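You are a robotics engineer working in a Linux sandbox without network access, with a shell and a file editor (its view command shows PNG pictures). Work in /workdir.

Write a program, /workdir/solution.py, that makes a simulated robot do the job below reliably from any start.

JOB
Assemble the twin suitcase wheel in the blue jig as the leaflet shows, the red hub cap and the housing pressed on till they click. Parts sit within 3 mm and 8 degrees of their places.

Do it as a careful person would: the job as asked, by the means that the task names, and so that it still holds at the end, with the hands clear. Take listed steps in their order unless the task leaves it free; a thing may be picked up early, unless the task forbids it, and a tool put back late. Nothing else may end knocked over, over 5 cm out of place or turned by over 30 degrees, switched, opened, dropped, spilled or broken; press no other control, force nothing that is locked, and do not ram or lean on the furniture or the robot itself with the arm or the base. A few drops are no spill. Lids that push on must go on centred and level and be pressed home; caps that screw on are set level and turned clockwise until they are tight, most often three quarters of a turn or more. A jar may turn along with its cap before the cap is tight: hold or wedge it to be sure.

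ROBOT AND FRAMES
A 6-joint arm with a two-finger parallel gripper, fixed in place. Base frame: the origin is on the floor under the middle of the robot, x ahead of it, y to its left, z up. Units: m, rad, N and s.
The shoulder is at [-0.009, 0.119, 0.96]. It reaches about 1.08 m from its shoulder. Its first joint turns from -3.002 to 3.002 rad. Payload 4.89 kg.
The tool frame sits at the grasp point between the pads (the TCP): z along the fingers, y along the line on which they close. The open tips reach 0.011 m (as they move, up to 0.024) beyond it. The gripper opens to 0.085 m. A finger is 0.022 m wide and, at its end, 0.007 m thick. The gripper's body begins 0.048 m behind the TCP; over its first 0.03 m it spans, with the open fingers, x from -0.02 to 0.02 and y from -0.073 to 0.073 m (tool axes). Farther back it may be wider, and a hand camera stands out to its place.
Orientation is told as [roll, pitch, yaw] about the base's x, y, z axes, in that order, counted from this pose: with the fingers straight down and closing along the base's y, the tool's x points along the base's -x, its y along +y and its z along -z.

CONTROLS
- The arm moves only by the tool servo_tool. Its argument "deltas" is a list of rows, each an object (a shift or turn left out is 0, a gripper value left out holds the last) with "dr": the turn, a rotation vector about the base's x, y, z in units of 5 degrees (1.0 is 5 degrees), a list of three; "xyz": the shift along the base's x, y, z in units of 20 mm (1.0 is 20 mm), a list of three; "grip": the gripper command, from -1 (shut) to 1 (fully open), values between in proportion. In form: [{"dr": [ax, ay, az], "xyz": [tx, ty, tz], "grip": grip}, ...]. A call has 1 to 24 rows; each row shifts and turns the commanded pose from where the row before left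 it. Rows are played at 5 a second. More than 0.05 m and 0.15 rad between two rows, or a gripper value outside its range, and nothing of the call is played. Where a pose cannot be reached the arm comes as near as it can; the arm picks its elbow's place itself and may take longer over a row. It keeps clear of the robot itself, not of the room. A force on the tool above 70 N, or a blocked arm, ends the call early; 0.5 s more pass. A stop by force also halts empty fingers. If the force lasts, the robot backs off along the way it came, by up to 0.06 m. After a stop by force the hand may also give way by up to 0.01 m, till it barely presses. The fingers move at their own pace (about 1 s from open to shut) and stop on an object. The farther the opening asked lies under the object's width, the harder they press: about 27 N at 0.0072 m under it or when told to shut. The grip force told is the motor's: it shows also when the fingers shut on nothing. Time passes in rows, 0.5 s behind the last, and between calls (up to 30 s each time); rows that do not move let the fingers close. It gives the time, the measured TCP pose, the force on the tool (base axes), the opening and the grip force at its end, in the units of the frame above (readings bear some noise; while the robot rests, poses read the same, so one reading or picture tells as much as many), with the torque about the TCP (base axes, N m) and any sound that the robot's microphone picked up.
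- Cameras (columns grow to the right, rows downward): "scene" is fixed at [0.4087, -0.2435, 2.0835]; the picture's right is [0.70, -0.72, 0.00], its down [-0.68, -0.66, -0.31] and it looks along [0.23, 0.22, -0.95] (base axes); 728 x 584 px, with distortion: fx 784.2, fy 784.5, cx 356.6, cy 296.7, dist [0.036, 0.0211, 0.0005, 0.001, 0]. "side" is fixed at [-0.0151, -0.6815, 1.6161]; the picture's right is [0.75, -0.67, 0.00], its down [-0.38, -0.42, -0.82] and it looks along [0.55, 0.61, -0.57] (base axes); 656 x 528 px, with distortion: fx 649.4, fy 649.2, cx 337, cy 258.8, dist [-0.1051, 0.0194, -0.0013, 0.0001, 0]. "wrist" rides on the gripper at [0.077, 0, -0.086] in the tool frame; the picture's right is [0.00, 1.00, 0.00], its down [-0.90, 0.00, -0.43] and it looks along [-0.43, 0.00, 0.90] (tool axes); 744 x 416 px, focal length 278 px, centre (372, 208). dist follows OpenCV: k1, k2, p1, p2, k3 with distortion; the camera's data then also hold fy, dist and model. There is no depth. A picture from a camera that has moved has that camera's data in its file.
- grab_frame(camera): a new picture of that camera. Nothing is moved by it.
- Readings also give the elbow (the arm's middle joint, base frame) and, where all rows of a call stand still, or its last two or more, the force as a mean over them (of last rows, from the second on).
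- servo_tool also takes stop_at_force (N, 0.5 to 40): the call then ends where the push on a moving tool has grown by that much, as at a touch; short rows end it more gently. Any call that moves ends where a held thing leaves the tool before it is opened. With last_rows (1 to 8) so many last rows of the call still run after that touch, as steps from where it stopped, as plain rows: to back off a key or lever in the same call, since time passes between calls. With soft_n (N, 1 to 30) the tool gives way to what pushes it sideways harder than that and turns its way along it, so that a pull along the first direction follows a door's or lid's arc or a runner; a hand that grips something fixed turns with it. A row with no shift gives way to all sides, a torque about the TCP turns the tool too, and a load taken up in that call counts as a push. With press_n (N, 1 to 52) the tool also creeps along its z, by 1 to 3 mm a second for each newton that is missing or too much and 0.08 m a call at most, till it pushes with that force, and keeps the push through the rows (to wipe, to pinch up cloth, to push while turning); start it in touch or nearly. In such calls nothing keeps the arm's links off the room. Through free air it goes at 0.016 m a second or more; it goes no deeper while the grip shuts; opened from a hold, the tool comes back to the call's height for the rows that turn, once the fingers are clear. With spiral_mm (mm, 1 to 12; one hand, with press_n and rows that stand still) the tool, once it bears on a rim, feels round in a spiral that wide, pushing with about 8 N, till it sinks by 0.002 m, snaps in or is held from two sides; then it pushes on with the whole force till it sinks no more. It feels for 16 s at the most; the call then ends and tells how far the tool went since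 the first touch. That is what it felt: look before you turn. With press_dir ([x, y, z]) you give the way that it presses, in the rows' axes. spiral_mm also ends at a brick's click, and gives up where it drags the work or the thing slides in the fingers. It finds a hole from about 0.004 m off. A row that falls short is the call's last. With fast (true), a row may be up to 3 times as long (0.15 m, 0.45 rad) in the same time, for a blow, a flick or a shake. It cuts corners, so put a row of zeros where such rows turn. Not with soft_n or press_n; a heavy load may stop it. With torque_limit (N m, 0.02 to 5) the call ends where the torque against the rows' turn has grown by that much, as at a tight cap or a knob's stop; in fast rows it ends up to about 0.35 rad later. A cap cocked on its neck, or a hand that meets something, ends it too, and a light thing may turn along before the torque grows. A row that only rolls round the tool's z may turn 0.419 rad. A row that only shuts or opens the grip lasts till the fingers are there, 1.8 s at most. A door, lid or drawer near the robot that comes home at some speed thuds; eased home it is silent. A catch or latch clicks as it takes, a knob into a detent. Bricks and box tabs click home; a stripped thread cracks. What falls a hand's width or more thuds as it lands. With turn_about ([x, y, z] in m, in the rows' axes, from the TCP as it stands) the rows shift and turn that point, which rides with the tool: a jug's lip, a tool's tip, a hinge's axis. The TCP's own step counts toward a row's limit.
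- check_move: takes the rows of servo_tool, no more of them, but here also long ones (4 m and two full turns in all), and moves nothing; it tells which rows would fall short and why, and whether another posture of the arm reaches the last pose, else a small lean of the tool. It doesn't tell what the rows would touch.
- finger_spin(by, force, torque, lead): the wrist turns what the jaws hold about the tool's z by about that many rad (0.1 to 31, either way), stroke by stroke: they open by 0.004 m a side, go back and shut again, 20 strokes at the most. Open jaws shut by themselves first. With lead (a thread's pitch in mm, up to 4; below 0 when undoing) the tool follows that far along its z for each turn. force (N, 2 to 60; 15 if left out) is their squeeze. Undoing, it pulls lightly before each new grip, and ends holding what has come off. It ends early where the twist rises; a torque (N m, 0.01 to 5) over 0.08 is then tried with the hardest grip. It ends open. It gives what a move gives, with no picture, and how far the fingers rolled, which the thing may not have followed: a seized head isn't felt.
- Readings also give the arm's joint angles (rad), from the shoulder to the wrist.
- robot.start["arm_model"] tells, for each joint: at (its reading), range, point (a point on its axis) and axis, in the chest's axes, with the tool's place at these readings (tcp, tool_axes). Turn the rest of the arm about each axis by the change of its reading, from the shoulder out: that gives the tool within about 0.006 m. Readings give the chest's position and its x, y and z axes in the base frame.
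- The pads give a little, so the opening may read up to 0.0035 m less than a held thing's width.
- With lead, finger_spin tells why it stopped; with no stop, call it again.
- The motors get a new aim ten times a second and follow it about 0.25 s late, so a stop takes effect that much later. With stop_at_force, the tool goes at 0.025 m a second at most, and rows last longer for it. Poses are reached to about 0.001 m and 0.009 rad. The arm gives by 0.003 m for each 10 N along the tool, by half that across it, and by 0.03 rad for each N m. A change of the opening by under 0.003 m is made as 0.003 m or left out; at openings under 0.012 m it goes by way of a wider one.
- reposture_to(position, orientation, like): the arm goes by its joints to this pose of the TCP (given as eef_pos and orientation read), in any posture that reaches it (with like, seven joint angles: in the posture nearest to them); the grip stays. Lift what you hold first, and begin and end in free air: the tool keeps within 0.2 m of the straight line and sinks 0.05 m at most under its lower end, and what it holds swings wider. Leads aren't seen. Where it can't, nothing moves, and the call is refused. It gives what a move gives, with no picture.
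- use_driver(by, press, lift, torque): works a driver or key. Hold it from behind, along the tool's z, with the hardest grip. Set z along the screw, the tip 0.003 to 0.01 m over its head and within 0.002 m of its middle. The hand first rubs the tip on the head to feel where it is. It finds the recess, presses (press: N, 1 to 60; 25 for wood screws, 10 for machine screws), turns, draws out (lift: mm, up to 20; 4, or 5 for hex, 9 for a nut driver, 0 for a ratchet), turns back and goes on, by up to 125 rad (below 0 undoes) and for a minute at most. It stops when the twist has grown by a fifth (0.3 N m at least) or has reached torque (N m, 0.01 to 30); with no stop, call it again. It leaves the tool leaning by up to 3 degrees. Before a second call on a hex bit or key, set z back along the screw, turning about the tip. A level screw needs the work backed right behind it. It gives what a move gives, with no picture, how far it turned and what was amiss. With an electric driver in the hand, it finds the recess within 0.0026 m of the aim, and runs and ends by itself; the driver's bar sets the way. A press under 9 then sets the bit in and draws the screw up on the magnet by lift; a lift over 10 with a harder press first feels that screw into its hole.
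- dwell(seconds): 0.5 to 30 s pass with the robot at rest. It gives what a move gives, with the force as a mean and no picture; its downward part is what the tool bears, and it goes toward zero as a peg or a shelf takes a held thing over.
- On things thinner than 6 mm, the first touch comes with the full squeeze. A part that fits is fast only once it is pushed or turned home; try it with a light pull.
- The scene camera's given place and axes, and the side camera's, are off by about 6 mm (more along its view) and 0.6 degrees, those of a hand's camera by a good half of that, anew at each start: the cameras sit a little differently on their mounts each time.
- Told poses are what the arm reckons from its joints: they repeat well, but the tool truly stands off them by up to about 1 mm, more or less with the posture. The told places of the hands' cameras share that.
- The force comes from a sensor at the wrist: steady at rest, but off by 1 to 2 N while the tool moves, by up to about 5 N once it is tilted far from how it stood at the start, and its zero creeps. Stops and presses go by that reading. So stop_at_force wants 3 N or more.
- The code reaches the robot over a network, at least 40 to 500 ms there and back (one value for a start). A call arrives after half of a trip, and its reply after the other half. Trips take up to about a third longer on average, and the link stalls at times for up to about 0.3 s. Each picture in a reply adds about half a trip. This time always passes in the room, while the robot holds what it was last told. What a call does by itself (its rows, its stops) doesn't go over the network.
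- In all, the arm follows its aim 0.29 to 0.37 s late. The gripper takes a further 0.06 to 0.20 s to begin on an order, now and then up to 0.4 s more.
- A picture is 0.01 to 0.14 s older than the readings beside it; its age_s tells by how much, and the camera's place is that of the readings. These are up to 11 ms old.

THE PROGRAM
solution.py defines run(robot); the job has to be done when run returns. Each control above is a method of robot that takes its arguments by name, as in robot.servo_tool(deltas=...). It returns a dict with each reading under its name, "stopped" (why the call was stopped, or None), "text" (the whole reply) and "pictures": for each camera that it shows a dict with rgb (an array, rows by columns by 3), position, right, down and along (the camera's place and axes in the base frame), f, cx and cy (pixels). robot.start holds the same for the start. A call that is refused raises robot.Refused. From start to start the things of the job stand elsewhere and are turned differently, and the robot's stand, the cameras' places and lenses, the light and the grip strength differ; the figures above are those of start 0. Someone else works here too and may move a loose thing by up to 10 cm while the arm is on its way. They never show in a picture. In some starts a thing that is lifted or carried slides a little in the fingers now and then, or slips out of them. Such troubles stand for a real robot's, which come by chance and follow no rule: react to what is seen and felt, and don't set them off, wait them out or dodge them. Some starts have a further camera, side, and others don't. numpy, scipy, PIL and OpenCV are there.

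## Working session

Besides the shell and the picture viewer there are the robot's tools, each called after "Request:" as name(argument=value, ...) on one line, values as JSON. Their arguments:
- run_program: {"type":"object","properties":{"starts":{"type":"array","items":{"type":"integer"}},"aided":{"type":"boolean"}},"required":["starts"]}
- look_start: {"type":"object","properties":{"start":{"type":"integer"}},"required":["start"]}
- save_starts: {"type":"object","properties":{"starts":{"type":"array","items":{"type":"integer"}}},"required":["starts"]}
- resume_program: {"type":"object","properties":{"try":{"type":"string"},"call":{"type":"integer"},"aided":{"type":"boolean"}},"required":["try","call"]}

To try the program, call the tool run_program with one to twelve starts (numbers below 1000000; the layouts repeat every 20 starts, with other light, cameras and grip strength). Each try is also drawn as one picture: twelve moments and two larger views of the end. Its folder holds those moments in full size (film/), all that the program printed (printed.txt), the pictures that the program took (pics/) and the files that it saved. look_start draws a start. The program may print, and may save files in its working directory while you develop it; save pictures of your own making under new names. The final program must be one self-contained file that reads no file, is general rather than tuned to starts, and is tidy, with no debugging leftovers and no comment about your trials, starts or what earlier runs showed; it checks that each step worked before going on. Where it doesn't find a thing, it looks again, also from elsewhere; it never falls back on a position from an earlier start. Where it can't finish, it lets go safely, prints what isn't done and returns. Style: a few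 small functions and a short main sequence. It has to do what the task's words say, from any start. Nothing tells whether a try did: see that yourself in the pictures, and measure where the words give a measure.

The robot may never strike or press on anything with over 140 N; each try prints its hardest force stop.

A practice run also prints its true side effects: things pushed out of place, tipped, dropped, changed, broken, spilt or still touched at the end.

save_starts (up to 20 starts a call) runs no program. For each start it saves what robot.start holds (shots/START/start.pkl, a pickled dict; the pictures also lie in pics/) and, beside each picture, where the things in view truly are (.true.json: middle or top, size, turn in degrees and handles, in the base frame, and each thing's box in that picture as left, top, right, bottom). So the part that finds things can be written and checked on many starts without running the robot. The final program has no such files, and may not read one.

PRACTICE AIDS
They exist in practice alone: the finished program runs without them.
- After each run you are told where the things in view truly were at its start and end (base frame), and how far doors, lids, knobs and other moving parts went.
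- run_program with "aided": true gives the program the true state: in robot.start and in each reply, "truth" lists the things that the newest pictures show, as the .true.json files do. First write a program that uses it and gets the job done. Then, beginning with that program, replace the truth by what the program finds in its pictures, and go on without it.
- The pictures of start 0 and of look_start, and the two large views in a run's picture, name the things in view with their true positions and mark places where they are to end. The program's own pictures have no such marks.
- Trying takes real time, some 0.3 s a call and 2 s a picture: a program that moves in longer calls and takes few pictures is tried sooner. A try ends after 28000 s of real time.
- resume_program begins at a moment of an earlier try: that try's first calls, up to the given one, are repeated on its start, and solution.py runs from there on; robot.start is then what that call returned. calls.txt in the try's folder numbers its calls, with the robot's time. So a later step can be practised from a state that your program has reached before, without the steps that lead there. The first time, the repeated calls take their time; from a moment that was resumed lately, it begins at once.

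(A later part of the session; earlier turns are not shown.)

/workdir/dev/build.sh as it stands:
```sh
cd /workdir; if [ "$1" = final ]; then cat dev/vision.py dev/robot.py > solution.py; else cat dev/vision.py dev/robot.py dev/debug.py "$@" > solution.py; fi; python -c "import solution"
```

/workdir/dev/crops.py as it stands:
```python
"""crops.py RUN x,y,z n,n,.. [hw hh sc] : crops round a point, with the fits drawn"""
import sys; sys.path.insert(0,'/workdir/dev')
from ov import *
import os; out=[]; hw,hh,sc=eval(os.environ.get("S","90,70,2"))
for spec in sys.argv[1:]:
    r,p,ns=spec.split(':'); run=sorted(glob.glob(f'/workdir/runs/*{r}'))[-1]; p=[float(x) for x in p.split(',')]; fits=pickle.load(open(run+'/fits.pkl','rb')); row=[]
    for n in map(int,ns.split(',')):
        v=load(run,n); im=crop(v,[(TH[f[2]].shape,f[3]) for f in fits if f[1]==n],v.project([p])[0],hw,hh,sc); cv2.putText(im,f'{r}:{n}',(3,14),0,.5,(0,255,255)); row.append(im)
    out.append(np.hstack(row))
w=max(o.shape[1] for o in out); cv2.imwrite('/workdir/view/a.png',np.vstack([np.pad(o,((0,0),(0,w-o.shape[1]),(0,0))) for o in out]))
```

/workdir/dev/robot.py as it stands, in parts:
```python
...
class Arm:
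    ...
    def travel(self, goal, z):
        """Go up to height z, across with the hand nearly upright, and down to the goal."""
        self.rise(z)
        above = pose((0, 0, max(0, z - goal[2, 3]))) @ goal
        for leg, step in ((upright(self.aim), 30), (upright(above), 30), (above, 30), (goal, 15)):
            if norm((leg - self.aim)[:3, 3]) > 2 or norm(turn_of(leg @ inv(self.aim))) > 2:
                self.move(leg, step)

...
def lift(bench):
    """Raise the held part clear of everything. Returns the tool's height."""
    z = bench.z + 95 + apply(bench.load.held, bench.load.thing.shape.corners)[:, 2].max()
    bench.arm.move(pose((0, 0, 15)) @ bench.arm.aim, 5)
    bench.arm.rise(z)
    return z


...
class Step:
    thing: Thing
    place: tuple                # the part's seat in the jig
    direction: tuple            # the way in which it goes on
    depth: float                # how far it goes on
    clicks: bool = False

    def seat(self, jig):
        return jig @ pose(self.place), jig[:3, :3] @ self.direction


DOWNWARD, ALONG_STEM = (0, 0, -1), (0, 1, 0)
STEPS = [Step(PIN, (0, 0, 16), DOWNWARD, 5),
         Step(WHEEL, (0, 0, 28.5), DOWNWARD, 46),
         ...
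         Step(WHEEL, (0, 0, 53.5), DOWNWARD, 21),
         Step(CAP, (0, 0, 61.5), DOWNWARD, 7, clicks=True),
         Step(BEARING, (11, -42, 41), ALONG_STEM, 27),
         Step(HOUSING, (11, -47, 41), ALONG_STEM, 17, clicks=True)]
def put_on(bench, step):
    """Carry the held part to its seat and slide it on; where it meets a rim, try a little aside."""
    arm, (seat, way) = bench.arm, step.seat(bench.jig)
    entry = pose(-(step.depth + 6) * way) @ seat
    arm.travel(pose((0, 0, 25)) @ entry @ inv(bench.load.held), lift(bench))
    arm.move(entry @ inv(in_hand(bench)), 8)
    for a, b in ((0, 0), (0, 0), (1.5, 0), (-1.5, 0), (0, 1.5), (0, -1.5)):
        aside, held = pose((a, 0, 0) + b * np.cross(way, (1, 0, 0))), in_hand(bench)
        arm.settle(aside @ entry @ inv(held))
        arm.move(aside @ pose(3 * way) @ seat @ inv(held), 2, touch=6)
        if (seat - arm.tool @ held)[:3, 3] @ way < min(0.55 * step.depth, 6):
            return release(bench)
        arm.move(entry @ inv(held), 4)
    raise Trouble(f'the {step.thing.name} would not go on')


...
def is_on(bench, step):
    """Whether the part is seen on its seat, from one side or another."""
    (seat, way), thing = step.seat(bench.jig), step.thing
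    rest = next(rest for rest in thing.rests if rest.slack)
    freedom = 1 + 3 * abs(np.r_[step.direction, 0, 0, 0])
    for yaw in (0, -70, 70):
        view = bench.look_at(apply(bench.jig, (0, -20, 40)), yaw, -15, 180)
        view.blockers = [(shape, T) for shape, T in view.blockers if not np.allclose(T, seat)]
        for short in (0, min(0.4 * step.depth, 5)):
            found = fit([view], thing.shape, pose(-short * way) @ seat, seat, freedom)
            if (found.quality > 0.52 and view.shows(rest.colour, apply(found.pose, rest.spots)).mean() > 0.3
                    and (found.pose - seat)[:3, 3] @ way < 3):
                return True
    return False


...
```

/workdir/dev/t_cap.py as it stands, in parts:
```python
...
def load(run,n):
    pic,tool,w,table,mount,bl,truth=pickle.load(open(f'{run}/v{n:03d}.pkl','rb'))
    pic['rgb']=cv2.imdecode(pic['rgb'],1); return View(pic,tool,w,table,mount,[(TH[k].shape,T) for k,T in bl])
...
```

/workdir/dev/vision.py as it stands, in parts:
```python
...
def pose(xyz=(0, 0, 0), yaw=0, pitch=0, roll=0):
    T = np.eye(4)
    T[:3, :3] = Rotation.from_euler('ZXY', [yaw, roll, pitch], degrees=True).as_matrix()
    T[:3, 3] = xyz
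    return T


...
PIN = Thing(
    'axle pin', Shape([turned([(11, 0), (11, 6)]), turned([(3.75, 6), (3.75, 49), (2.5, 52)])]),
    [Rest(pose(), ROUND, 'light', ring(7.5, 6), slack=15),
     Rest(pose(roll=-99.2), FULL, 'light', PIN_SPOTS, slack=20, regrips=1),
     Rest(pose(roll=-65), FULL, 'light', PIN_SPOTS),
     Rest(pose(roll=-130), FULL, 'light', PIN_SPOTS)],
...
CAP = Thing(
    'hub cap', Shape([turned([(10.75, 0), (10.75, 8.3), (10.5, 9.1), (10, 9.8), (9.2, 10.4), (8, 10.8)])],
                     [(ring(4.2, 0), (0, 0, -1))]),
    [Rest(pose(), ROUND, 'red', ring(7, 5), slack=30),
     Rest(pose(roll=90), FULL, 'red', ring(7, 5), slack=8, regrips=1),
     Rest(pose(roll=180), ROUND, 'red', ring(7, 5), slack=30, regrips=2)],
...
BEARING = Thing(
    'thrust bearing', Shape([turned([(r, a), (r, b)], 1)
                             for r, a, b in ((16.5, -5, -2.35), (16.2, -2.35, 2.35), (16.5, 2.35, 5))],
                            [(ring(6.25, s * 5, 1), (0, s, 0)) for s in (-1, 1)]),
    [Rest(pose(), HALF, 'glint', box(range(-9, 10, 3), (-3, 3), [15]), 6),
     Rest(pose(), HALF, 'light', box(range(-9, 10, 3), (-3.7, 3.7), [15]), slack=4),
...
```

```bash
cd /workdir && n=$(grep -n "FAKE housing" runs/032_start190/log.txt | cut -d: -f1); sed -n "$((n-8)),$((n+60))p" runs/032_start190/log.txt | cut -c1-210; for r in runs/032_*; do echo == $r; grep "^FAKE\|^SLID\|^short\|^Trying" $r/log.txt | cut -c1-70 | tr '\n' ';' ; echo; done
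```

```text
MEAS v110 housing q=0.66 c=[ 661.5 -232.1  761.4] ypr=[20.  0. -0.]  low=0.0 12s
PLAN [-70.  -0.  -0.] w 45 cost 0.32 final 0s
  mv #501 pick  t=991.8 p=[ 654.3 -213.3  873. ] a=[-69.7 -14.6  -0.1] F=[-0.6, -1.7, 0.6] w=85.0 
  do #502 pick {'grip': 59} t=993.2 p=[ 654.4 -213.3  873.1] a=[-69.7 -14.6  -0.1] F=[-0.5, -1.5, 0.7] w=59.3 
  mv #503 pick  t=994.2 p=[ 654.5 -213.2  843.1] a=[-69.7 -14.6  -0.1] F=[-0.4, -1.1, 0.7] w=59.3 
FIT pick v111 housing q=0.66 moved=[-0.1 -1.5 -1.3][-0.  0.  0.] c=[ 661.9 -233.5  760.1] ypr=[20.  0. -0.] 
  do #506 pick {'stop_at_force': 6} t=998.9 p=[ 659.3 -226.5  790.6] a=[-69.8 -14.6  -0.1] F=[-0.1, -1.2, 1.2] w=59.3 
  do #507 pick {'grip': 0} t=1001.0 p=[ 659.3 -226.5  790.7] a=[-69.7 -14.6  -0.1] F=[-0.1, -1.1, 1.3] w=45.2 
FAKE housing 15.4 -15
  mv #508 lift  t=1002.6 p=[ 659.4 -226.5  805.6] a=[-69.8 -14.6  -0.1] F=[-0.1, -1.1, 0.2] w=45.2 
  mv #509 lift  t=1004.4 p=[ 659.2 -226.6  871.2] a=[-69.8 -14.6  -0.1] F=[0.0, -1.8, -0.2] w=45.2 
  mv #510 put_on  t=1006.6 p=[ 781.4 -123.2  870.6] a=[-89.7   0.3  -0.1] F=[-0.3, -0.5, -1.3] w=45.2 
  mv #511 put_on  t=1008.2 p=[ 782.5 -125.7  826.4] a=[-89.8  -0.    0.3] F=[0.1, -5.2, 6.0] w=45.2 
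FIT in_hand v112 housing q=0.09 moved=[0.1 0.2 0. ][-0.   0.   0.1] c=[ 782.3 -126.5  810. ] ypr=[ 0. -0. -0.] 
SLID q=0.60 [3.4 0.1 8.7] [-0.   9.   0.4]
Trying again: the housing has slid too far in the fingers
  mv #514 lift  t=1013.6 p=[ 781.4 -123.   837.3] a=[-89.8   0.3   0. ] F=[-0.3, -0.5, -1.2] w=45.2 
  mv #515 lift  t=1015.2 p=[ 781.6 -123.   884. ] a=[-89.8   0.3   0. ] F=[-0.4, -0.5, -0.6] w=45.2 
  chk every row is in reach
  mv #517 lowered  t=1020.7 p=[673.1  54.9 883.5] a=[40.4 -8.8 -0.1] F=[0.1, -0.5, -0.3] w=45.2 
  do #518 lowered {'stop_at_force': 5} t=1024.9 p=[673.7  55.2 797.3] a=[40.3 -8.8 -0.1] F=[-0.2, -0.2, -0.4] w=45.2 
  do #519 lowered {'stop_at_force': 4} t=1026.8 p=[674.   55.1 792.8] a=[40.3 -8.8 -0.1] F=[-0.7, -0.9, 0.7] w=45.2 ['stopped in row 6: FS']
  do #520 release {'grip': 59} t=1028.0 p=[674.   55.2 792.8] a=[40.3 -8.8 -0.1] F=[-0.4, -1.1, 0.4] w=58.9 
  mv #521 lay_down  t=1029.7 p=[670.9  52.3 817.6] a=[40.3 -8.9 -0.2] F=[0.3, -0.7, 0.0] w=58.9 
  mv #522 let_go  t=1031.5 p=[670.6  52.5 891.2] a=[40.3 -8.8 -0.1] F=[-0.2, -0.2, -0.7] w=58.9 
  do #523 look_from {'grip': 85} t=1032.9 p=[670.7  52.5 891. ] a=[40.3 -8.8 -0.1] F=[-0.1, -0.3, -0.7] w=84.6 
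  mv #524 look_from  t=1035.0 p=[750.2 -59.9 853.9] a=[ -0.2 -15.3   0.1] F=[-0.3, -0.3, 0.3] w=84.6 
FIT is_on v113 thrust bearing q=0.25 moved=[-1. -0. -1.][-0.8 -0.   1.8] c=[780.2 -81.5 781.3] ypr=[ 2. -0. -1.] 
FIT is_on v113 thrust bearing q=0.33 moved=[-0.7 -0.1 -1. ][-1.7 -0.   1.3] c=[780.6 -86.5 781.6] ypr=[ 2. -0. -2.] 
  mv #527 look_from  t=1039.4 p=[762.7 -40.7 853.9] a=[-70.5 -15.   -0.2] F=[-0.3, -1.3, 0.4] w=84.6 
FIT is_on v114 thrust bearing q=0.51 moved=[ 0.1 -1.8 -0.5][ 0.5  0.  -0.5] c=[781.3 -83.2 781.9] ypr=[-0.  0.  1.] 
FIT is_on v114 thrust bearing q=0.61 moved=[ 0.4 -0.6 -0.6][ 0.6  0.  -1. ] c=[781.5 -87.  781.7] ypr=[-1.  0.  1.] 
  mv #530 look_from  t=1045.5 p=[763.1 -78.7 854.7] a=[ 70.3 -15.   -0. ] F=[0.3, 0.4, -0.3] w=84.6 
FIT is_on v115 thrust bearing q=0.38 moved=[-0.2 -0.4 -0.7][0.8 0.  1. ] c=[781.  -81.8 781.7] ypr=[ 1. -0.  1.] 
FIT is_on v115 thrust bearing q=0.33 moved=[-0.3  1.2 -0.3][-0.  -0.  -0.1] c=[780.9 -85.2 782.1] ypr=[ 0. -0. -0.] 
  mv #533 look_from  t=1049.9 p=[750.2 -59.7 854.5] a=[  0.  -15.1   0.1] F=[-0.2, -0.7, 0.0] w=84.6 
FIT is_on v116 hub cap q=0.37 moved=[ 0.1 -0.1 -0.2][-0.1  0.2  0. ] c=[770.1 -39.6 808.2] ypr=[ 0.  0. -0.] 
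FIT is_on v116 hub cap q=0.37 moved=[-0.1 -1.2 -0.5][ 0.2 -0.2  0. ] c=[769.8 -40.7 810.7] ypr=[ 0. -0.  0.] 
  mv #536 look_from  t=1054.2 p=[764.5 -40.8 854.7] a=[-70.2 -14.8  -0.1] F=[-0.2, -1.1, 0.8] w=84.6 
FIT is_on v117 hub cap q=0.46 moved=[ 0.  -0.2  0.2][0. 0. 0.] c=[770.  -39.7 808.5] ypr=[ 0. -0.  0.] 
FIT is_on v117 hub cap q=0.33 moved=[ 0.9  0.6 -0.3][-0.2  0.3 -0. ] c=[770.9 -38.8 810.9] ypr=[ 0.  0. -0.] 
  mv #539 look_from  t=1060.5 p=[763.9 -78.6 853.8] a=[ 70.  -15.   -0.1] F=[-0.5, 0.3, -1.0] w=84.6 
FIT is_on v118 hub cap q=0.40 moved=[-0.9  0.1  0. ][ 0.   0.1 -0. ] c=[769.  -39.4 808.4] ypr=[0. 0. 0.] 
FIT is_on v118 hub cap q=0.39 moved=[-1.2  0.2 -0.7][ 0.  -0.1  0. ] c=[768.7 -39.3 810.5] ypr=[ 0. -0.  0.] 
  mv #542 look_from  t=1064.8 p=[750.7 -59.6 854.5] a=[  0.1 -15.    0. ] F=[0.5, -1.1, 0.2] w=84.6 
FIT is_on v119 wheel q=0.35 moved=[-0.1 -0.5 -0.8][ 1.4 -1.2  0.1] c=[769.9 -40.  794.1] ypr=[ 0. -1.  1.] 
FIT is_on v119 wheel q=0.33 moved=[ 0.5 -0.1 -2.4][-0.9  1.3 -0.1] c=[770.6 -39.5 797.5] ypr=[ 0.  1. -1.] 
  mv #545 look_from  t=1069.2 p=[762.8 -41.  853.9] a=[-69.9 -14.8  -0.1] F=[-0.1, -1.3, 0.5] w=84.6 
FIT is_on v120 wheel q=0.26 moved=[-1.1  0.8  2. ][-1.  -0.5 -0. ] c=[768.9 -38.7 796.8] ypr=[ 0. -0. -1.] 
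FIT is_on v120 wheel q=0.28 moved=[-1.4  0.5  0.2][-0.8  0.1 -0.1] c=[768.6 -38.9 800.1] ypr=[ 0.  0. -1.] 
  mv #548 look_from  t=1075.3 p=[763.2 -78.7 854.3] a=[ 70.1 -14.9  -0.2] F=[0.0, 0.2, -0.5] w=84.6 
FIT is_on v121 wheel q=0.37 moved=[-1.6  1.7 -0.6][ 1.9 -0.3 -0. ] c=[768.4 -37.7 794.3] ypr=[ 0. -0.  2.] 
FIT is_on v121 wheel q=0.27 moved=[ 0.2  1.3 -2.5][-2.5 -1.   0. ] c=[770.1 -38.  797.4] ypr=[ 0. -1. -2.] 
  mv #551 look_from  t=1079.7 p=[749.9 -59.9 854.5] a=[ -0.2 -15.   -0. ] F=[-0.4, -0.5, 0.7] w=84.6 
FIT is_on v122 fork q=0.33 moved=[-0.9 -0.5 -1.6][-1.3 -0.8  0.8] c=[777.6 -66.3 781.5] ypr=[ 1. -1. -1.] 
FIT is_on v122 fork q=0.26 moved=[ 0.5 -0.  -0.8][ 1.1  0.8 -1.3] c=[778.1 -66.2 785.9] ypr=[-1.  1.  1.] 
  mv #554 look_from  t=1084.0 p=[763.1 -40.6 854.3] a=[-70.  -14.9   0. ] F=[-0.5, -1.5, 0.5] w=84.6 
FIT is_on v123 fork q=0.23 moved=[-0.6 -0.4  0.2][1.9 0.1 1.1] c=[778.  -66.1 781.7] ypr=[1. 0. 2.] 
FIT is_on v123 fork q=0.33 moved=[-0.9 -0.8 -3.2][-0.2  0.1 -0.8] c=[776.8 -66.8 784.3] ypr=[-0.  0. -0.] 
  mv #557 look_from  t=1090.2 p=[763.1 -78.9 854.4] a=[ 70.1 -15.   -0.2] F=[-0.4, 0.1, -0.9] w=84.6 
FIT is_on v124 fork q=0.45 moved=[-0.2  1.  -2.9][ 0.5 -0.   2.1] c=[778.8 -64.6 779.2] ypr=[ 2. -0.  1.] 
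FIT is_on v124 fork q=0.29 moved=[ 0.3  1.7 -2. ][-2.   0.1 -0.8] c=[778.1 -64.1 786.3] ypr=[-0.  0. -2.] 
  mv #560 look_from  t=1094.5 p=[751.  -59.2 854.3] a=[  0.1 -15.3  -0.2] F=[0.2, -0.7, -0.3] w=84.6 
FIT is_on v125 wheel q=0.30 moved=[ 0.1  0.2 -0.1][-0.2  0.9 -0.1] c=[770.  -39.3 769.8] ypr=[ 0.  1. -0.] 
FIT is_on v125 wheel q=0.30 moved=[-3.3 -0.1  2.3][ 0.1 -0.8 -0.1] c=[766.6 -39.6 777.2] ypr=[ 0. -1.  0.] 
  mv #563 look_from  t=1098.8 p=[762.7 -40.6 853.9] a=[-70.  -14.7   0. ] F=[-0.5, -1.6, 0.9] w=84.6 
FIT is_on v126 wheel q=0.25 moved=[-0.6 -0.4 -1.7][ 0.2  0.4 -0.1] c=[769.4 -39.9 768.2] ypr=[0. 0. 0.] 
FIT is_on v126 wheel q=0.24 moved=[-2.   0.6  1.6][ 0.1 -0.1  0.1] c=[767.9 -38.9 776.5] ypr=[ 0. -0.  0.] 
  mv #566 look_from  t=1105.0 p=[763.4 -78.8 854.9] a=[ 70.2 -14.8   0.1] F=[0.1, 0.0, -0.7] w=84.6 
== runs/032_start187
FAKE axle pin 13.8 0;SLID q=0.86 [-0.  -0.  13.7] [-0.1 -0.1 -0. ];Trying again: the axle pin has slid too far in the fingers;short -0.1;FAKE wheel 3.0 0;SLID q=0.84 [-0.1 -0.4  2.5] [-0.   0.3 -0. ];short 0.1;FAKE fork 3.8 -7;short 0.5;FAKE wheel 4.0 0;SLID q=0.84 [-0.2 -0.4  3.7] [ 0.   0.6 -0. ];short 0.2;FAKE hub cap 3.4 0;short 3.0;FAKE thrust bearing 4.3 -1;SLID q=0.80 [ 1.1 -0.3  5.1] [-0.  -0.3 -0.3];short -0.5;FAKE housing 8.7 -15;Trying again: the housing has slid too far in the fingers;short 0.4;
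== runs/032_start190
FAKE axle pin 8.4 0;Trying again: the axle pin has slid too far in the fingers;Trying again: stopped in row 7: the held thing left the tool; the comm;short -0.2;FAKE wheel 5.2 0;Trying again: stopped in row 5: the held thing left the tool; the comm;FAKE wheel 3.6 0;short -0.2;FAKE fork 2.9 -7;short 0.2;short 0.4;FAKE hub cap 2.3 0;SLID q=0.93 [ 0.8 -0.1  2.1] [0.  7.3 0. ];short 2.4;FAKE thrust bearing 3.7 6;short -0.3;FAKE housing 15.4 -15;SLID q=0.60 [3.4 0.1 8.7] [-0.   9.   0.4];Trying again: the housing has slid too far in the fingers;Trying again: the axle pin was not found;
== runs/032_start196
FAKE axle pin 11.7 0;Trying again: the axle pin has slid too far in the fingers;short -0.1;FAKE wheel 5.4 0;short 0.5;FAKE fork 4.3 -8;SLID q=0.58 [0.5 0.8 3.9] [ 0.  10.1  1.4];Trying again: the fork has slid too far in the fingers;short -0.1;FAKE wheel 5.6 0;short 0.3;FAKE hub cap 2.9 0;short 0.2;FAKE thrust bearing 3.2 8;short -0.8;FAKE housing 15.7 -4;SLID q=0.68 [ 1.1 -0.4 15.7] [-0.   2.1  0.2];Trying again: the housing has slid too far in the fingers;short -0.0;
== runs/032_start197
FAKE axle pin 12.3 0;SLID q=0.81 [1.7 0.1 9.5] [-0. -1. -0.];Trying again: the axle pin has slid too far in the fingers;short 0.0;FAKE wheel 5.7 0;short 1.2;FAKE fork 3.9 -15;SLID q=0.65 [-0.8 -0.2 -3.4] [ 0.  13.4 -0.5];short -0.7;FAKE wheel 3.8 0;short 0.7;FAKE hub cap 2.4 0;SLID q=0.94 [ 0.5 -0.1  2.4] [-0.   4.5  0. ];short 2.2;FAKE thrust bearing 2.5 5;Trying again: stopped in row 6: the held thing left the tool; the comm;Trying again: stopped in row 8: the held thing left the tool; the comm;Trying again: stopped in row 5: the held thing left the tool; the comm;short -0.3;FAKE housing 15.8 6;SLID q=0.78 [-1.5  0.2 16.8] [-0.  -5.6 -0.3];Trying again: the housing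 has slid too far in the fingers;short 0.3;
== runs/032_start198
FAKE axle pin 11.5 0;Trying again: the axle pin has slid too far in the fingers;short -0.1;FAKE wheel 3.4 0;SLID q=0.75 [-0.1 -0.5  3.1] [0.  0.6 0. ];short 0.6;FAKE fork 2.5 3;SLID q=0.62 [-0.1  0.2  5.5] [ 0.  -4.   0.6];short -0.5;FAKE wheel 4.0 0;short 0.5;Trying again: the hub cap has moved or was missed;short 1.3;FAKE thrust bearing 2.7 13;short -0.5;Trying again: the housing has moved or was missed;short 0.9;
== runs/032_start199
FAKE axle pin 12.2 0;SLID q=0.83 [ 0.  -0.  11.8] [ 0.1 -0.1  0. ];Trying again: the axle pin has slid too far in the fingers;short -0.1;FAKE wheel 4.6 0;short 0.1;FAKE fork 4.4 -4;SLID q=0.70 [0.1 0.5 2.5] [-0.   3.4  0.2];short 0.0;FAKE wheel 4.5 0;SLID q=0.79 [0.  0.3 4.3] [-0.   0.3  0. ];short 0.4;FAKE hub cap 2.0 0;short 0.5;FAKE thrust bearing 4.9 -7;short -0.4;FAKE housing 12.8 15;SLID q=0.78 [-4.4  0.4 16.6] [ -0.  -13.    0.1];Trying again: the housing has slid too far in the fingers;SLID q=0.72 [-4.6  0.7  4.1] [ 0.  -2.7 -0.1];short 0.4;
```

```bash
cd /workdir && S=90,90,3 python dev/crops.py 032_start190:775,-60,785:112,113,115
```

```text
(no output)
```

View /workdir/view/a.png

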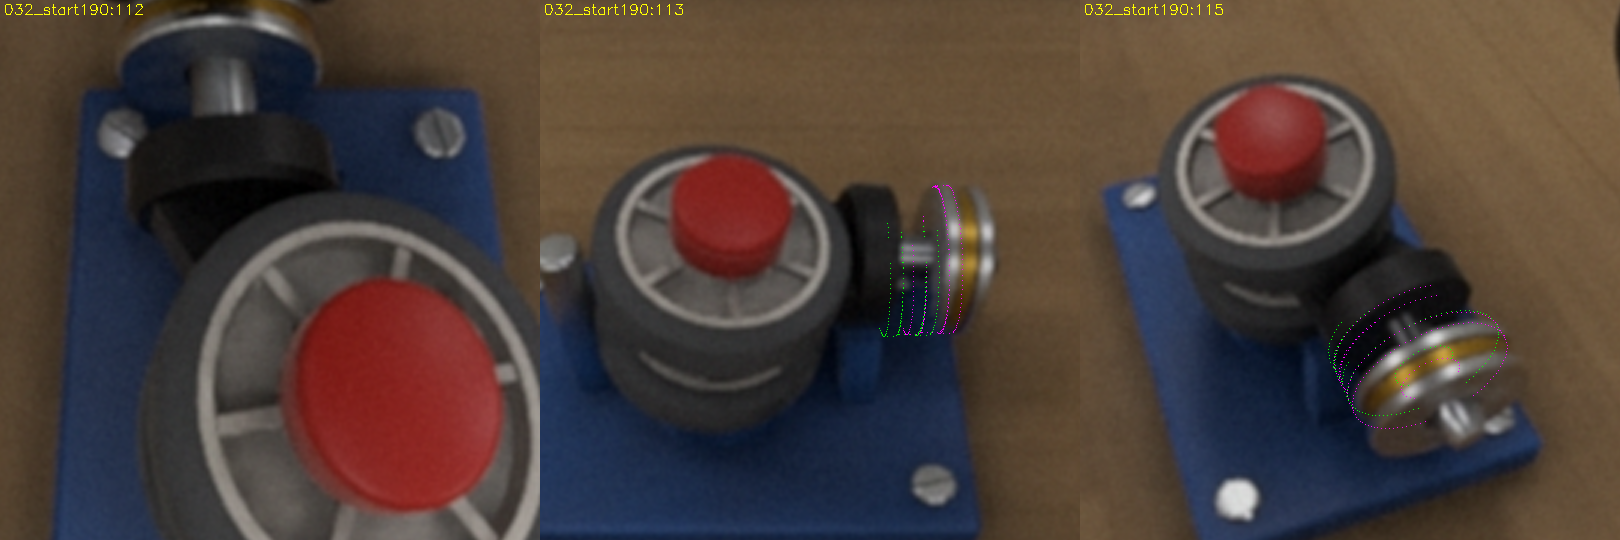

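```bash
cd /workdir && python - <<'E'
s=open('dev/robot.py').read()
s=s.replace('''    depth: float                # how far it goes on
    clicks: bool = False
''','''    depth: float                # how far it goes on
    shorts: tuple = (0, 5)      # how far short of its seat it may sit till it is pressed home
    clicks: bool = False
''')
s=s.replace("Step(PIN, (0, 0, 16), DOWNWARD, 5),","Step(PIN, (0, 0, 16), DOWNWARD, 5, (0, 2)),")
s=s.replace("Step(CAP, (0, 0, 61.5), DOWNWARD, 7, clicks=True),","Step(CAP, (0, 0, 61.5), DOWNWARD, 7, (0, 2.8), clicks=True),")
s=s.replace("Step(BEARING, (11, -42, 41), ALONG_STEM, 27),","Step(BEARING, (11, -42, 41), ALONG_STEM, 27, (0, 5, 10, 15)),")
s=s.replace("for short in (0, min(0.4 * step.depth, 5)):","for short in step.shorts:")
s=s.replace("arm.travel(pose((0, 0, 25)) @ entry @ inv(bench.load.held), lift(bench))","arm.travel(pose((0, 0, 25) - 15 * way) @ entry @ inv(bench.load.held), lift(bench))")
open('dev/robot.py','w').write(s)
E
sed -n '/^def put_on/,/^def press_home/p' dev/robot.py; sh dev/build.sh
```

```text
def put_on(bench, step):
    """Carry the held part to its seat and slide it on; where it meets a rim, try a little aside."""
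    arm, (seat, way) = bench.arm, step.seat(bench.jig)
    entry = pose(-(step.depth + 6) * way) @ seat
    arm.travel(pose((0, 0, 25) - 15 * way) @ entry @ inv(bench.load.held), lift(bench))
    arm.move(entry @ inv(in_hand(bench)), 8)
    for a, b in ((0, 0), (0, 0), (1.5, 0), (-1.5, 0), (0, 1.5), (0, -1.5)):
        aside, held = pose((a, 0, 0) + b * np.cross(way, (1, 0, 0))), in_hand(bench)
        arm.settle(aside @ entry @ inv(held))
        arm.move(aside @ pose(3 * way) @ seat @ inv(held), 2, touch=6)
        if (seat - arm.tool @ held)[:3, 3] @ way < min(0.55 * step.depth, 6):
            return release(bench)
        arm.move(entry @ inv(held), 4)
    raise Trouble(f'the {step.thing.name} would not go on')


def press_home(bench, step):
```

Request:
run_program(starts=[200,201,202,203,204,205,206,207,208,209,210,211])

```text
start 200: the program ran to its end; ended at 1245 s after 584 calls; force stops 0; side effects: none; picture: runs/033_start200/film.png
truly, at the start (base frame, m): axle pin middle [0.733, 0.333, 0.766], turned 91.0 degrees; suitcase wheel middle [0.894, 0.175, 0.746], turned 126.0 degrees; suitcase wheel middle [0.609, 0.143, 0.746], turned 150.0 degrees; wheel fork middle [0.826, -0.178, 0.768], turned 0.0 degrees; thrust bearing middle [0.745, -0.172, 0.763], turned 0.0 degrees; hub cap middle [0.895, -0.12, 0.746], turned 17.0 degrees; wheel housing middle [0.68, -0.038, 0.76], turned -3.0 degrees; roll of webbing middle [0.64, 0.505, 0.75], turned -90.0 degrees
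truly, at the end (base frame, m): axle pin middle [0.77, 0.061, 0.782], turned 16.0 degrees; suitcase wheel middle [0.77, 0.061, 0.769], turned 32.0 degrees; suitcase wheel middle [0.77, 0.061, 0.794], turned 57.0 degrees; wheel fork middle [0.778, 0.034, 0.781], turned 0.0 degrees; thrust bearing middle [0.781, 0.018, 0.781], turned -179.0 degrees; hub cap middle [0.77, 0.061, 0.807], turned -70.0 degrees; wheel housing middle [0.781, -0.003, 0.781], turned 0.0 degrees; fork rest middle [0.785, -0.173, 0.751], turned -90.0 degrees; leaflet middle [1.062, -0.038, 0.873], turned -87.0 degrees
truly, parts that move: white card box inner wall turns from 90 (shut) to 0 (open) degrees: -0 at the start, -0 to -0 on the way, -0 at the end; white card box wall top turns from 90 (shut) to 0 (open) degrees: -0 at the start, -0 to -0 on the way, -0 at the end; white card box front wall turns from 90 (shut) to 0 (open) degrees: -0 at the start, -0 to -0 on the way, -0 at the end; white card box right front ear turns from 90 (shut) to 0 (open) degrees: -0 at the start, -0 to -0 on the way, -0 at the end; white card box left front ear turns from 90 (shut) to 0 (open) degrees: -0 at the start, -0 to -0 on the way, -0 at the end; stapler arm turns from 0 (shut) to 9 (open) degrees: -0 at the start, -0 to -0 on the way, -0 at the end
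Trying again: stopped in row 4: the held thing left the tool; the commanded pose is now the measured one
Trying again: stopped in row 4: the held thing left the tool; the commanded pose is now the measured one
Trying again: stopped in row 11: the held thing left the tool; the commanded pose is now the measured one

start 201: the program ran to its end; ended at 742 s after 399 calls; force stops 0; side effects: none; picture: runs/033_start201/film.png
truly, at the start (base frame, m): axle pin middle [0.596, 0.167, 0.766], turned 38.0 degrees; suitcase wheel middle [0.719, 0.128, 0.746], turned 6.0 degrees; suitcase wheel middle [0.569, 0.089, 0.746], turned 79.0 degrees; wheel fork middle [0.797, -0.203, 0.768], turned 7.0 degrees; thrust bearing middle [0.715, -0.209, 0.763], turned 7.0 degrees; hub cap middle [0.625, 0.007, 0.746], turned 117.0 degrees; wheel housing middle [0.598, -0.073, 0.76], turned -20.0 degrees
truly, at the end (base frame, m): axle pin middle [0.72, 0.011, 0.782], turned -56.0 degrees; suitcase wheel middle [0.72, 0.011, 0.794], turned -85.0 degrees; suitcase wheel middle [0.72, 0.011, 0.769], turned -18.0 degrees; wheel fork middle [0.728, -0.016, 0.781], turned 0.0 degrees; thrust bearing middle [0.731, -0.031, 0.781], turned 0.0 degrees; hub cap middle [0.72, 0.011, 0.807], turned 27.0 degrees; wheel housing middle [0.731, -0.052, 0.781], turned 0.0 degrees; fork rest middle [0.755, -0.204, 0.751], turned -83.0 degrees; leaflet middle [1.038, 0.07, 0.873], turned -97.0 degrees
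truly, parts that move: white card box inner wall turns from 90 (shut) to 0 (open) degrees: -0 at the start, -0 to -0 on the way, -0 at the end; white card box wall top turns from 90 (shut) to 0 (open) degrees: -0 at the start, -0 to -0 on the way, -0 at the end; stapler arm turns from 0 (shut) to 9 (open) degrees: -0 at the start, -0 to -0 on the way, -0 at the end; white card box front wall turns from 90 (shut) to 0 (open) degrees: -0 at the start, -0 to -0 on the way, -0 at the end
Trying again: the fork would not go on

start 202: the program ran to its end; ended at 568 s after 300 calls; force stops 0; side effects: none; picture: runs/033_start202/film.png
truly, at the start (base frame, m): axle pin middle [0.569, 0.015, 0.766], turned 17.0 degrees; suitcase wheel middle [0.883, 0.072, 0.746], turned 0.0 degrees; suitcase wheel middle [0.636, 0.228, 0.746], turned 5.0 degrees; wheel fork middle [0.832, -0.087, 0.768], turned -6.0 degrees; thrust bearing middle [0.752, -0.073, 0.763], turned -6.0 degrees; hub cap middle [0.905, -0.064, 0.746], turned 28.0 degrees; wheel housing middle [0.633, -0.035, 0.76], turned -17.0 degrees; fork rest middle [0.792, -0.077, 0.751], turned -96.0 degrees
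truly, at the end (base frame, m): axle pin middle [0.77, 0.111, 0.782], turned -75.0 degrees; suitcase wheel middle [0.77, 0.111, 0.769], turned -91.0 degrees; suitcase wheel middle [0.77, 0.111, 0.794], turned -86.0 degrees; wheel fork middle [0.778, 0.084, 0.781], turned 0.0 degrees; thrust bearing middle [0.781, 0.069, 0.781], turned 0.0 degrees; hub cap middle [0.77, 0.111, 0.807], turned -62.0 degrees; wheel housing middle [0.781, 0.048, 0.781], turned 0.0 degrees; fork rest middle [0.792, -0.077, 0.751], turned -96.0 degrees; leaflet middle [1.056, 0.186, 0.873], turned -85.0 degrees

start 203: the program ran to its end; ended at 626 s after 305 calls; force stops 0; side effects: none; picture: runs/033_start203/film.png
truly, at the start (base frame, m): axle pin middle [0.495, 0.051, 0.766], turned 99.0 degrees; suitcase wheel middle [0.599, 0.246, 0.746], turned 8.0 degrees; suitcase wheel middle [0.8, 0.266, 0.746], turned -143.0 degrees; wheel fork middle [0.799, -0.132, 0.768], turned 14.0 degrees; thrust bearing middle [0.719, -0.147, 0.763], turned 14.0 degrees; hub cap middle [0.819, 0.0, 0.746], turned 30.0 degrees; wheel housing middle [0.573, -0.009, 0.76], turned 12.0 degrees
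truly, at the end (base frame, m): axle pin middle [0.72, 0.061, 0.782], turned 114.0 degrees; suitcase wheel middle [0.72, 0.061, 0.794], turned -87.0 degrees; suitcase wheel middle [0.72, 0.061, 0.768], turned 127.0 degrees; wheel fork middle [0.728, 0.034, 0.781], turned 0.0 degrees; thrust bearing middle [0.731, 0.018, 0.781], turned 0.0 degrees; hub cap middle [0.72, 0.061, 0.807], turned -46.0 degrees; wheel housing middle [0.731, -0.003, 0.781], turned 0.0 degrees; fork rest middle [0.758, -0.137, 0.751], turned -76.0 degrees; leaflet middle [0.986, 0.027, 0.873], turned -92.0 degrees
truly, parts that move: white card box inner wall turns from 90 (shut) to 0 (open) degrees: -0 at the start, -0 to -0 on the way, -0 at the end; stapler arm turns from 0 (shut) to 9 (open) degrees: -0 at the start, -0 to -0 on the way, -0 at the end; white card box wall top turns from 90 (shut) to 0 (open) degrees: -0 at the start, -0 to -0 on the way, -0 at the end; white card box right front ear turns from 90 (shut) to 0 (open) degrees: -0 at the start, -0 to -0 on the way, -0 at the end

start 204: the program ran to its end; ended at 637 s after 303 calls; force stops 0; side effects: none; picture: runs/033_start204/film.png
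truly, at the start (base frame, m): axle pin middle [0.612, -0.022, 0.766], turned -154.0 degrees; suitcase wheel middle [0.83, -0.046, 0.746], turned -28.0 degrees; suitcase wheel middle [0.771, 0.193, 0.746], turned -134.0 degrees; wheel fork middle [0.774, -0.174, 0.768], turned 0.0 degrees; thrust bearing middle [0.692, -0.169, 0.763], turned 0.0 degrees; hub cap middle [0.835, 0.036, 0.746], turned 44.0 degrees; wheel housing middle [0.717, -0.264, 0.76], turned -16.0 degrees; fork rest middle [0.732, -0.169, 0.751], turned -90.0 degrees
truly, at the end (base frame, m): axle pin middle [0.72, 0.011, 0.782], turned 116.0 degrees; suitcase wheel middle [0.72, 0.011, 0.794], turned -120.0 degrees; suitcase wheel middle [0.72, 0.011, 0.768], turned 137.0 degrees; wheel fork middle [0.728, -0.016, 0.781], turned 0.0 degrees; thrust bearing middle [0.731, -0.032, 0.781], turned 0.0 degrees; hub cap middle [0.72, 0.011, 0.807], turned -46.0 degrees; wheel housing middle [0.731, -0.053, 0.781], turned 0.0 degrees; fork rest middle [0.732, -0.169, 0.751], turned -90.0 degrees; leaflet middle [1.016, -0.066, 0.873], turned -90.0 degrees
truly, parts that move: white card box inner wall turns from 90 (shut) to 0 (open) degrees: -0 at the start, -0 to -0 on the way, -0 at the end; stapler arm turns from 0 (shut) to 9 (open) degrees: -0 at the start, -0 to -0 on the way, -0 at the end; white card box wall top turns from 90 (shut) to 0 (open) degrees: -0 at the start, -0 to -0 on the way, -0 at the end

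start 205: the program ran to its end; ended at 675 s after 356 calls; force stops 0; side effects: none; picture: runs/033_start205/film.png
truly, at the start (base frame, m): axle pin middle [0.691, 0.291, 0.766], turned -128.0 degrees; suitcase wheel middle [0.565, 0.298, 0.746], turned -19.0 degrees; suitcase wheel middle [0.837, 0.225, 0.746], turned 158.0 degrees; wheel fork middle [0.765, -0.037, 0.768], turned 11.0 degrees; thrust bearing middle [0.684, -0.047, 0.763], turned 11.0 degrees; hub cap middle [0.772, 0.052, 0.746], turned 160.0 degrees; wheel housing middle [0.556, 0.098, 0.76], turned 28.0 degrees; fork rest middle [0.724, -0.04, 0.751], turned -79.0 degrees
truly, at the end (base frame, m): axle pin middle [0.72, 0.16, 0.782], turned 141.0 degrees; suitcase wheel middle [0.72, 0.16, 0.794], turned -109.0 degrees; suitcase wheel middle [0.72, 0.161, 0.768], turned 67.0 degrees; wheel fork middle [0.728, 0.134, 0.781], turned 0.0 degrees; thrust bearing middle [0.731, 0.118, 0.781], turned 0.0 degrees; hub cap middle [0.72, 0.16, 0.807], turned 69.0 degrees; wheel housing middle [0.731, 0.097, 0.781], turned 0.0 degrees; fork rest middle [0.724, -0.04, 0.751], turned -79.0 degrees; leaflet middle [1.034, 0.222, 0.873], turned -82.0 degrees
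truly, parts that move: stapler arm turns from 0 (shut) to 9 (open) degrees: -0 at the start, -0 to -0 on the way, -0 at the end
Trying again: stopped in row 6: the held thing left the tool; the commanded pose is now the measured one

start 206: the program ran to its end; ended at 623 s after 301 calls; force stops 0; side effects: none; picture: runs/033_start206/film.png
truly, at the start (base frame, m): axle pin middle [0.684, 0.187, 0.766], turned 143.0 degrees; suitcase wheel middle [0.512, 0.131, 0.746], turned -83.0 degrees; suitcase wheel middle [0.761, 0.126, 0.746], turned -138.0 degrees; wheel fork middle [0.747, -0.187, 0.768], turned -27.0 degrees; thrust bearing middle [0.677, -0.146, 0.763], turned -27.0 degrees; hub cap middle [0.795, 0.27, 0.746], turned 134.0 degrees; wheel housing middle [0.554, -0.099, 0.76], turned 20.0 degrees; roll of webbing middle [0.54, 0.505, 0.75], turned -90.0 degrees; packet of rings middle [0.665, 0.5, 0.75], turned 4.0 degrees
truly, at the end (base frame, m): axle pin middle [0.67, 0.061, 0.782], turned 53.0 degrees; suitcase wheel middle [0.67, 0.061, 0.769], turned -173.0 degrees; suitcase wheel middle [0.67, 0.061, 0.794], turned 132.0 degrees; wheel fork middle [0.678, 0.034, 0.781], turned 0.0 degrees; thrust bearing middle [0.681, 0.019, 0.781], turned 0.0 degrees; hub cap middle [0.67, 0.061, 0.807], turned 44.0 degrees; wheel housing middle [0.681, -0.002, 0.781], turned 0.0 degrees; fork rest middle [0.713, -0.164, 0.751], turned -117.0 degrees; leaflet middle [0.975, 0.097, 0.873], turned -100.0 degrees
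truly, parts that move: stapler arm turns from 0 (shut) to 9 (open) degrees: -0 at the start, -0 to -0 on the way, -0 at the end; white card box inner wall turns from 90 (shut) to 0 (open) degrees: -0 at the start, -0 to -0 on the way, -0 at the end; white card box wall top turns from 90 (shut) to 0 (open) degrees: -0 at the start, -0 to -0 on the way, -0 at the end; white card box right front ear turns from 90 (shut) to 0 (open) degrees: -0 at the start, -0 to -0 on the way, -0 at the end

start 207: the program ran to its end; ended at 556 s after 303 calls; force stops 0; side effects: none; picture: runs/033_start207/film.png
truly, at the start (base frame, m): axle pin middle [0.795, 0.031, 0.766], turned 110.0 degrees; suitcase wheel middle [0.751, 0.247, 0.746], turned -58.0 degrees; suitcase wheel middle [0.494, 0.107, 0.746], turned -10.0 degrees; wheel fork middle [0.735, -0.089, 0.768], turned -1.0 degrees; thrust bearing middle [0.654, -0.082, 0.763], turned -1.0 degrees; hub cap middle [0.6, -0.212, 0.746], turned 16.0 degrees; wheel housing middle [0.539, -0.117, 0.76], turned 2.0 degrees; fork rest middle [0.694, -0.083, 0.751], turned -91.0 degrees
truly, at the end (base frame, m): axle pin middle [0.67, 0.111, 0.782], turned 20.0 degrees; suitcase wheel middle [0.67, 0.111, 0.794], turned -147.0 degrees; suitcase wheel middle [0.67, 0.111, 0.769], turned -54.0 degrees; wheel fork middle [0.678, 0.084, 0.781], turned 0.0 degrees; thrust bearing middle [0.681, 0.068, 0.781], turned 0.0 degrees; hub cap middle [0.67, 0.111, 0.807], turned -74.0 degrees; wheel housing middle [0.681, 0.047, 0.781], turned 0.0 degrees; fork rest middle [0.694, -0.083, 0.751], turned -91.0 degrees; leaflet middle [0.967, 0.202, 0.873], turned -95.0 degrees
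truly, parts that move: stapler arm turns from 0 (shut) to 9 (open) degrees: -0 at the start, -0 to -0 on the way, -0 at the end

start 208: the program ran to its end; ended at 592 s after 304 calls; force stops 0; side effects: none; picture: runs/033_start208/film.png
truly, at the start (base frame, m): axle pin middle [0.799, -0.059, 0.766], turned 102.0 degrees; suitcase wheel middle [0.667, 0.097, 0.746], turned 117.0 degrees; suitcase wheel middle [0.714, -0.14, 0.746], turned 142.0 degrees; wheel fork middle [0.784, -0.286, 0.768], turned -15.0 degrees; thrust bearing middle [0.706, -0.26, 0.763], turned -15.0 degrees; hub cap middle [0.488, -0.187, 0.746], turned -166.0 degrees; wheel housing middle [0.569, -0.107, 0.76], turned 28.0 degrees
truly, at the end (base frame, m): axle pin middle [0.67, -0.039, 0.782], turned 11.0 degrees; suitcase wheel middle [0.67, -0.039, 0.794], turned 25.0 degrees; suitcase wheel middle [0.67, -0.039, 0.768], turned 52.0 degrees; wheel fork middle [0.678, -0.066, 0.781], turned 0.0 degrees; thrust bearing middle [0.681, -0.082, 0.781], turned 0.0 degrees; hub cap middle [0.67, -0.039, 0.807], turned 150.0 degrees; wheel housing middle [0.681, -0.103, 0.781], turned 0.0 degrees; fork rest middle [0.745, -0.271, 0.751], turned -105.0 degrees; leaflet middle [0.952, -0.001, 0.873], turned -91.0 degrees
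truly, parts that move: stapler arm turns from 0 (shut) to 9 (open) degrees: -0 at the start, -0 to -0 on the way, -0 at the end; white card box inner wall turns from 90 (shut) to 0 (open) degrees: -0 at the start, -0 to -0 on the way, -0 at the end

start 209: the program ran to its end; ended at 738 s after 345 calls; force stops 0; side effects: none; picture: runs/033_start209/film.png
truly, at the start (base frame, m): axle pin middle [0.541, 0.076, 0.766], turned 102.0 degrees; suitcase wheel middle [0.68, 0.184, 0.746], turned -57.0 degrees; suitcase wheel middle [0.522, 0.137, 0.746], turned 93.0 degrees; wheel fork middle [0.771, -0.173, 0.768], turned -17.0 degrees; thrust bearing middle [0.695, -0.144, 0.763], turned -17.0 degrees; hub cap middle [0.589, 0.022, 0.746], turned 105.0 degrees; wheel housing middle [0.542, -0.103, 0.76], turned -32.0 degrees; fork rest middle [0.733, -0.156, 0.751], turned -107.0 degrees
truly, at the end (base frame, m): axle pin middle [0.67, 0.061, 0.782], turned 11.0 degrees; suitcase wheel middle [0.67, 0.061, 0.794], turned -146.0 degrees; suitcase wheel middle [0.67, 0.061, 0.769], turned 18.0 degrees; wheel fork middle [0.678, 0.034, 0.781], turned 0.0 degrees; thrust bearing middle [0.681, 0.019, 0.781], turned 0.0 degrees; hub cap middle [0.67, 0.061, 0.807], turned 8.0 degrees; wheel housing middle [0.681, -0.002, 0.781], turned 0.0 degrees; fork rest middle [0.733, -0.156, 0.751], turned -107.0 degrees; leaflet middle [0.993, 0.052, 0.873], turned -88.0 degrees
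Trying again: the hub cap has moved or was missed

start 210: the program ran to its end; ended at 1347 s after 643 calls; force stops 0; side effects: none; picture: runs/033_start210/film.png
truly, at the start (base frame, m): axle pin middle [0.732, 0.082, 0.766], turned 47.0 degrees; suitcase wheel middle [0.871, -0.04, 0.746], turned 157.0 degrees; suitcase wheel middle [0.824, 0.075, 0.746], turned 79.0 degrees; wheel fork middle [0.865, -0.277, 0.768], turned -13.0 degrees; thrust bearing middle [0.787, -0.253, 0.763], turned -13.0 degrees; hub cap middle [0.694, -0.146, 0.746], turned -121.0 degrees; wheel housing middle [0.661, -0.232, 0.76], turned 20.0 degrees
truly, at the end (base frame, m): axle pin middle [0.77, -0.039, 0.782], turned -91.0 degrees; suitcase wheel middle [0.77, -0.039, 0.794], turned 67.0 degrees; suitcase wheel middle [0.771, -0.039, 0.769], turned -11.0 degrees; wheel fork middle [0.778, -0.066, 0.781], turned 0.0 degrees; thrust bearing middle [0.781, -0.082, 0.781], turned 0.0 degrees; hub cap middle [0.77, -0.039, 0.807], turned 149.0 degrees; wheel housing middle [0.781, -0.103, 0.781], turned 0.0 degrees; fork rest middle [0.826, -0.262, 0.751], turned -103.0 degrees; leaflet middle [1.075, -0.126, 0.873], turned -90.0 degrees
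truly, parts that move: white card box inner wall turns from 90 (shut) to 0 (open) degrees: -0 at the start, -0 to -0 on the way, -0 at the end; white card box wall top turns from 90 (shut) to 0 (open) degrees: -0 at the start, -0 to -0 on the way, -0 at the end; white card box left front ear turns from 90 (shut) to 0 (open) degrees: -0 at the start, -0 to -0 on the way, -0 at the end; white card box front wall turns from 90 (shut) to 0 (open) degrees: -0 at the start, -0 to -0 on the way, -0 at the end; white card box right front ear turns from 90 (shut) to 0 (open) degrees: -0 at the start, -0 to -0 on the way, -0 at the end; stapler arm turns from 0 (shut) to 9 (open) degrees: -0 at the start, -0 to -0 on the way, -0 at the end
Trying again: the axle pin has slid too far in the fingers
Trying again: stopped in row 6: the held thing left the tool; the commanded pose is now the measured one
Trying again: stopped in row 22: the held thing left the tool; the commanded pose is now the measured one
Trying again: stopped in row 14: the held thing left the tool; the commanded pose is now the measured one
Trying again: stopped in row 5: the held thing left the tool; the commanded pose is now the measured one

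start 211: the program ran to its end; ended at 581 s after 304 calls; force stops 0; side effects: none; picture: runs/033_start211/film.png
truly, at the start (base frame, m): axle pin middle [0.841, 0.014, 0.766], turned 133.0 degrees; suitcase wheel middle [0.616, -0.137, 0.746], turned 173.0 degrees; suitcase wheel middle [0.616, 0.071, 0.746], turned 37.0 degrees; wheel fork middle [0.818, -0.22, 0.768], turned -21.0 degrees; thrust bearing middle [0.744, -0.187, 0.763], turned -21.0 degrees; hub cap middle [0.559, -0.27, 0.746], turned -126.0 degrees; wheel housing middle [0.527, -0.103, 0.76], turned -1.0 degrees
truly, at the end (base frame, m): axle pin middle [0.72, 0.011, 0.782], turned 41.0 degrees; suitcase wheel middle [0.72, 0.011, 0.794], turned 84.0 degrees; suitcase wheel middle [0.72, 0.011, 0.769], turned -52.0 degrees; wheel fork middle [0.728, -0.016, 0.781], turned 0.0 degrees; thrust bearing middle [0.731, -0.031, 0.781], turned 0.0 degrees; hub cap middle [0.72, 0.011, 0.807], turned -170.0 degrees; wheel housing middle [0.731, -0.053, 0.781], turned 0.0 degrees; fork rest middle [0.781, -0.201, 0.751], turned -111.0 degrees; leaflet middle [1.044, -0.041, 0.873], turned -95.0 degrees
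```

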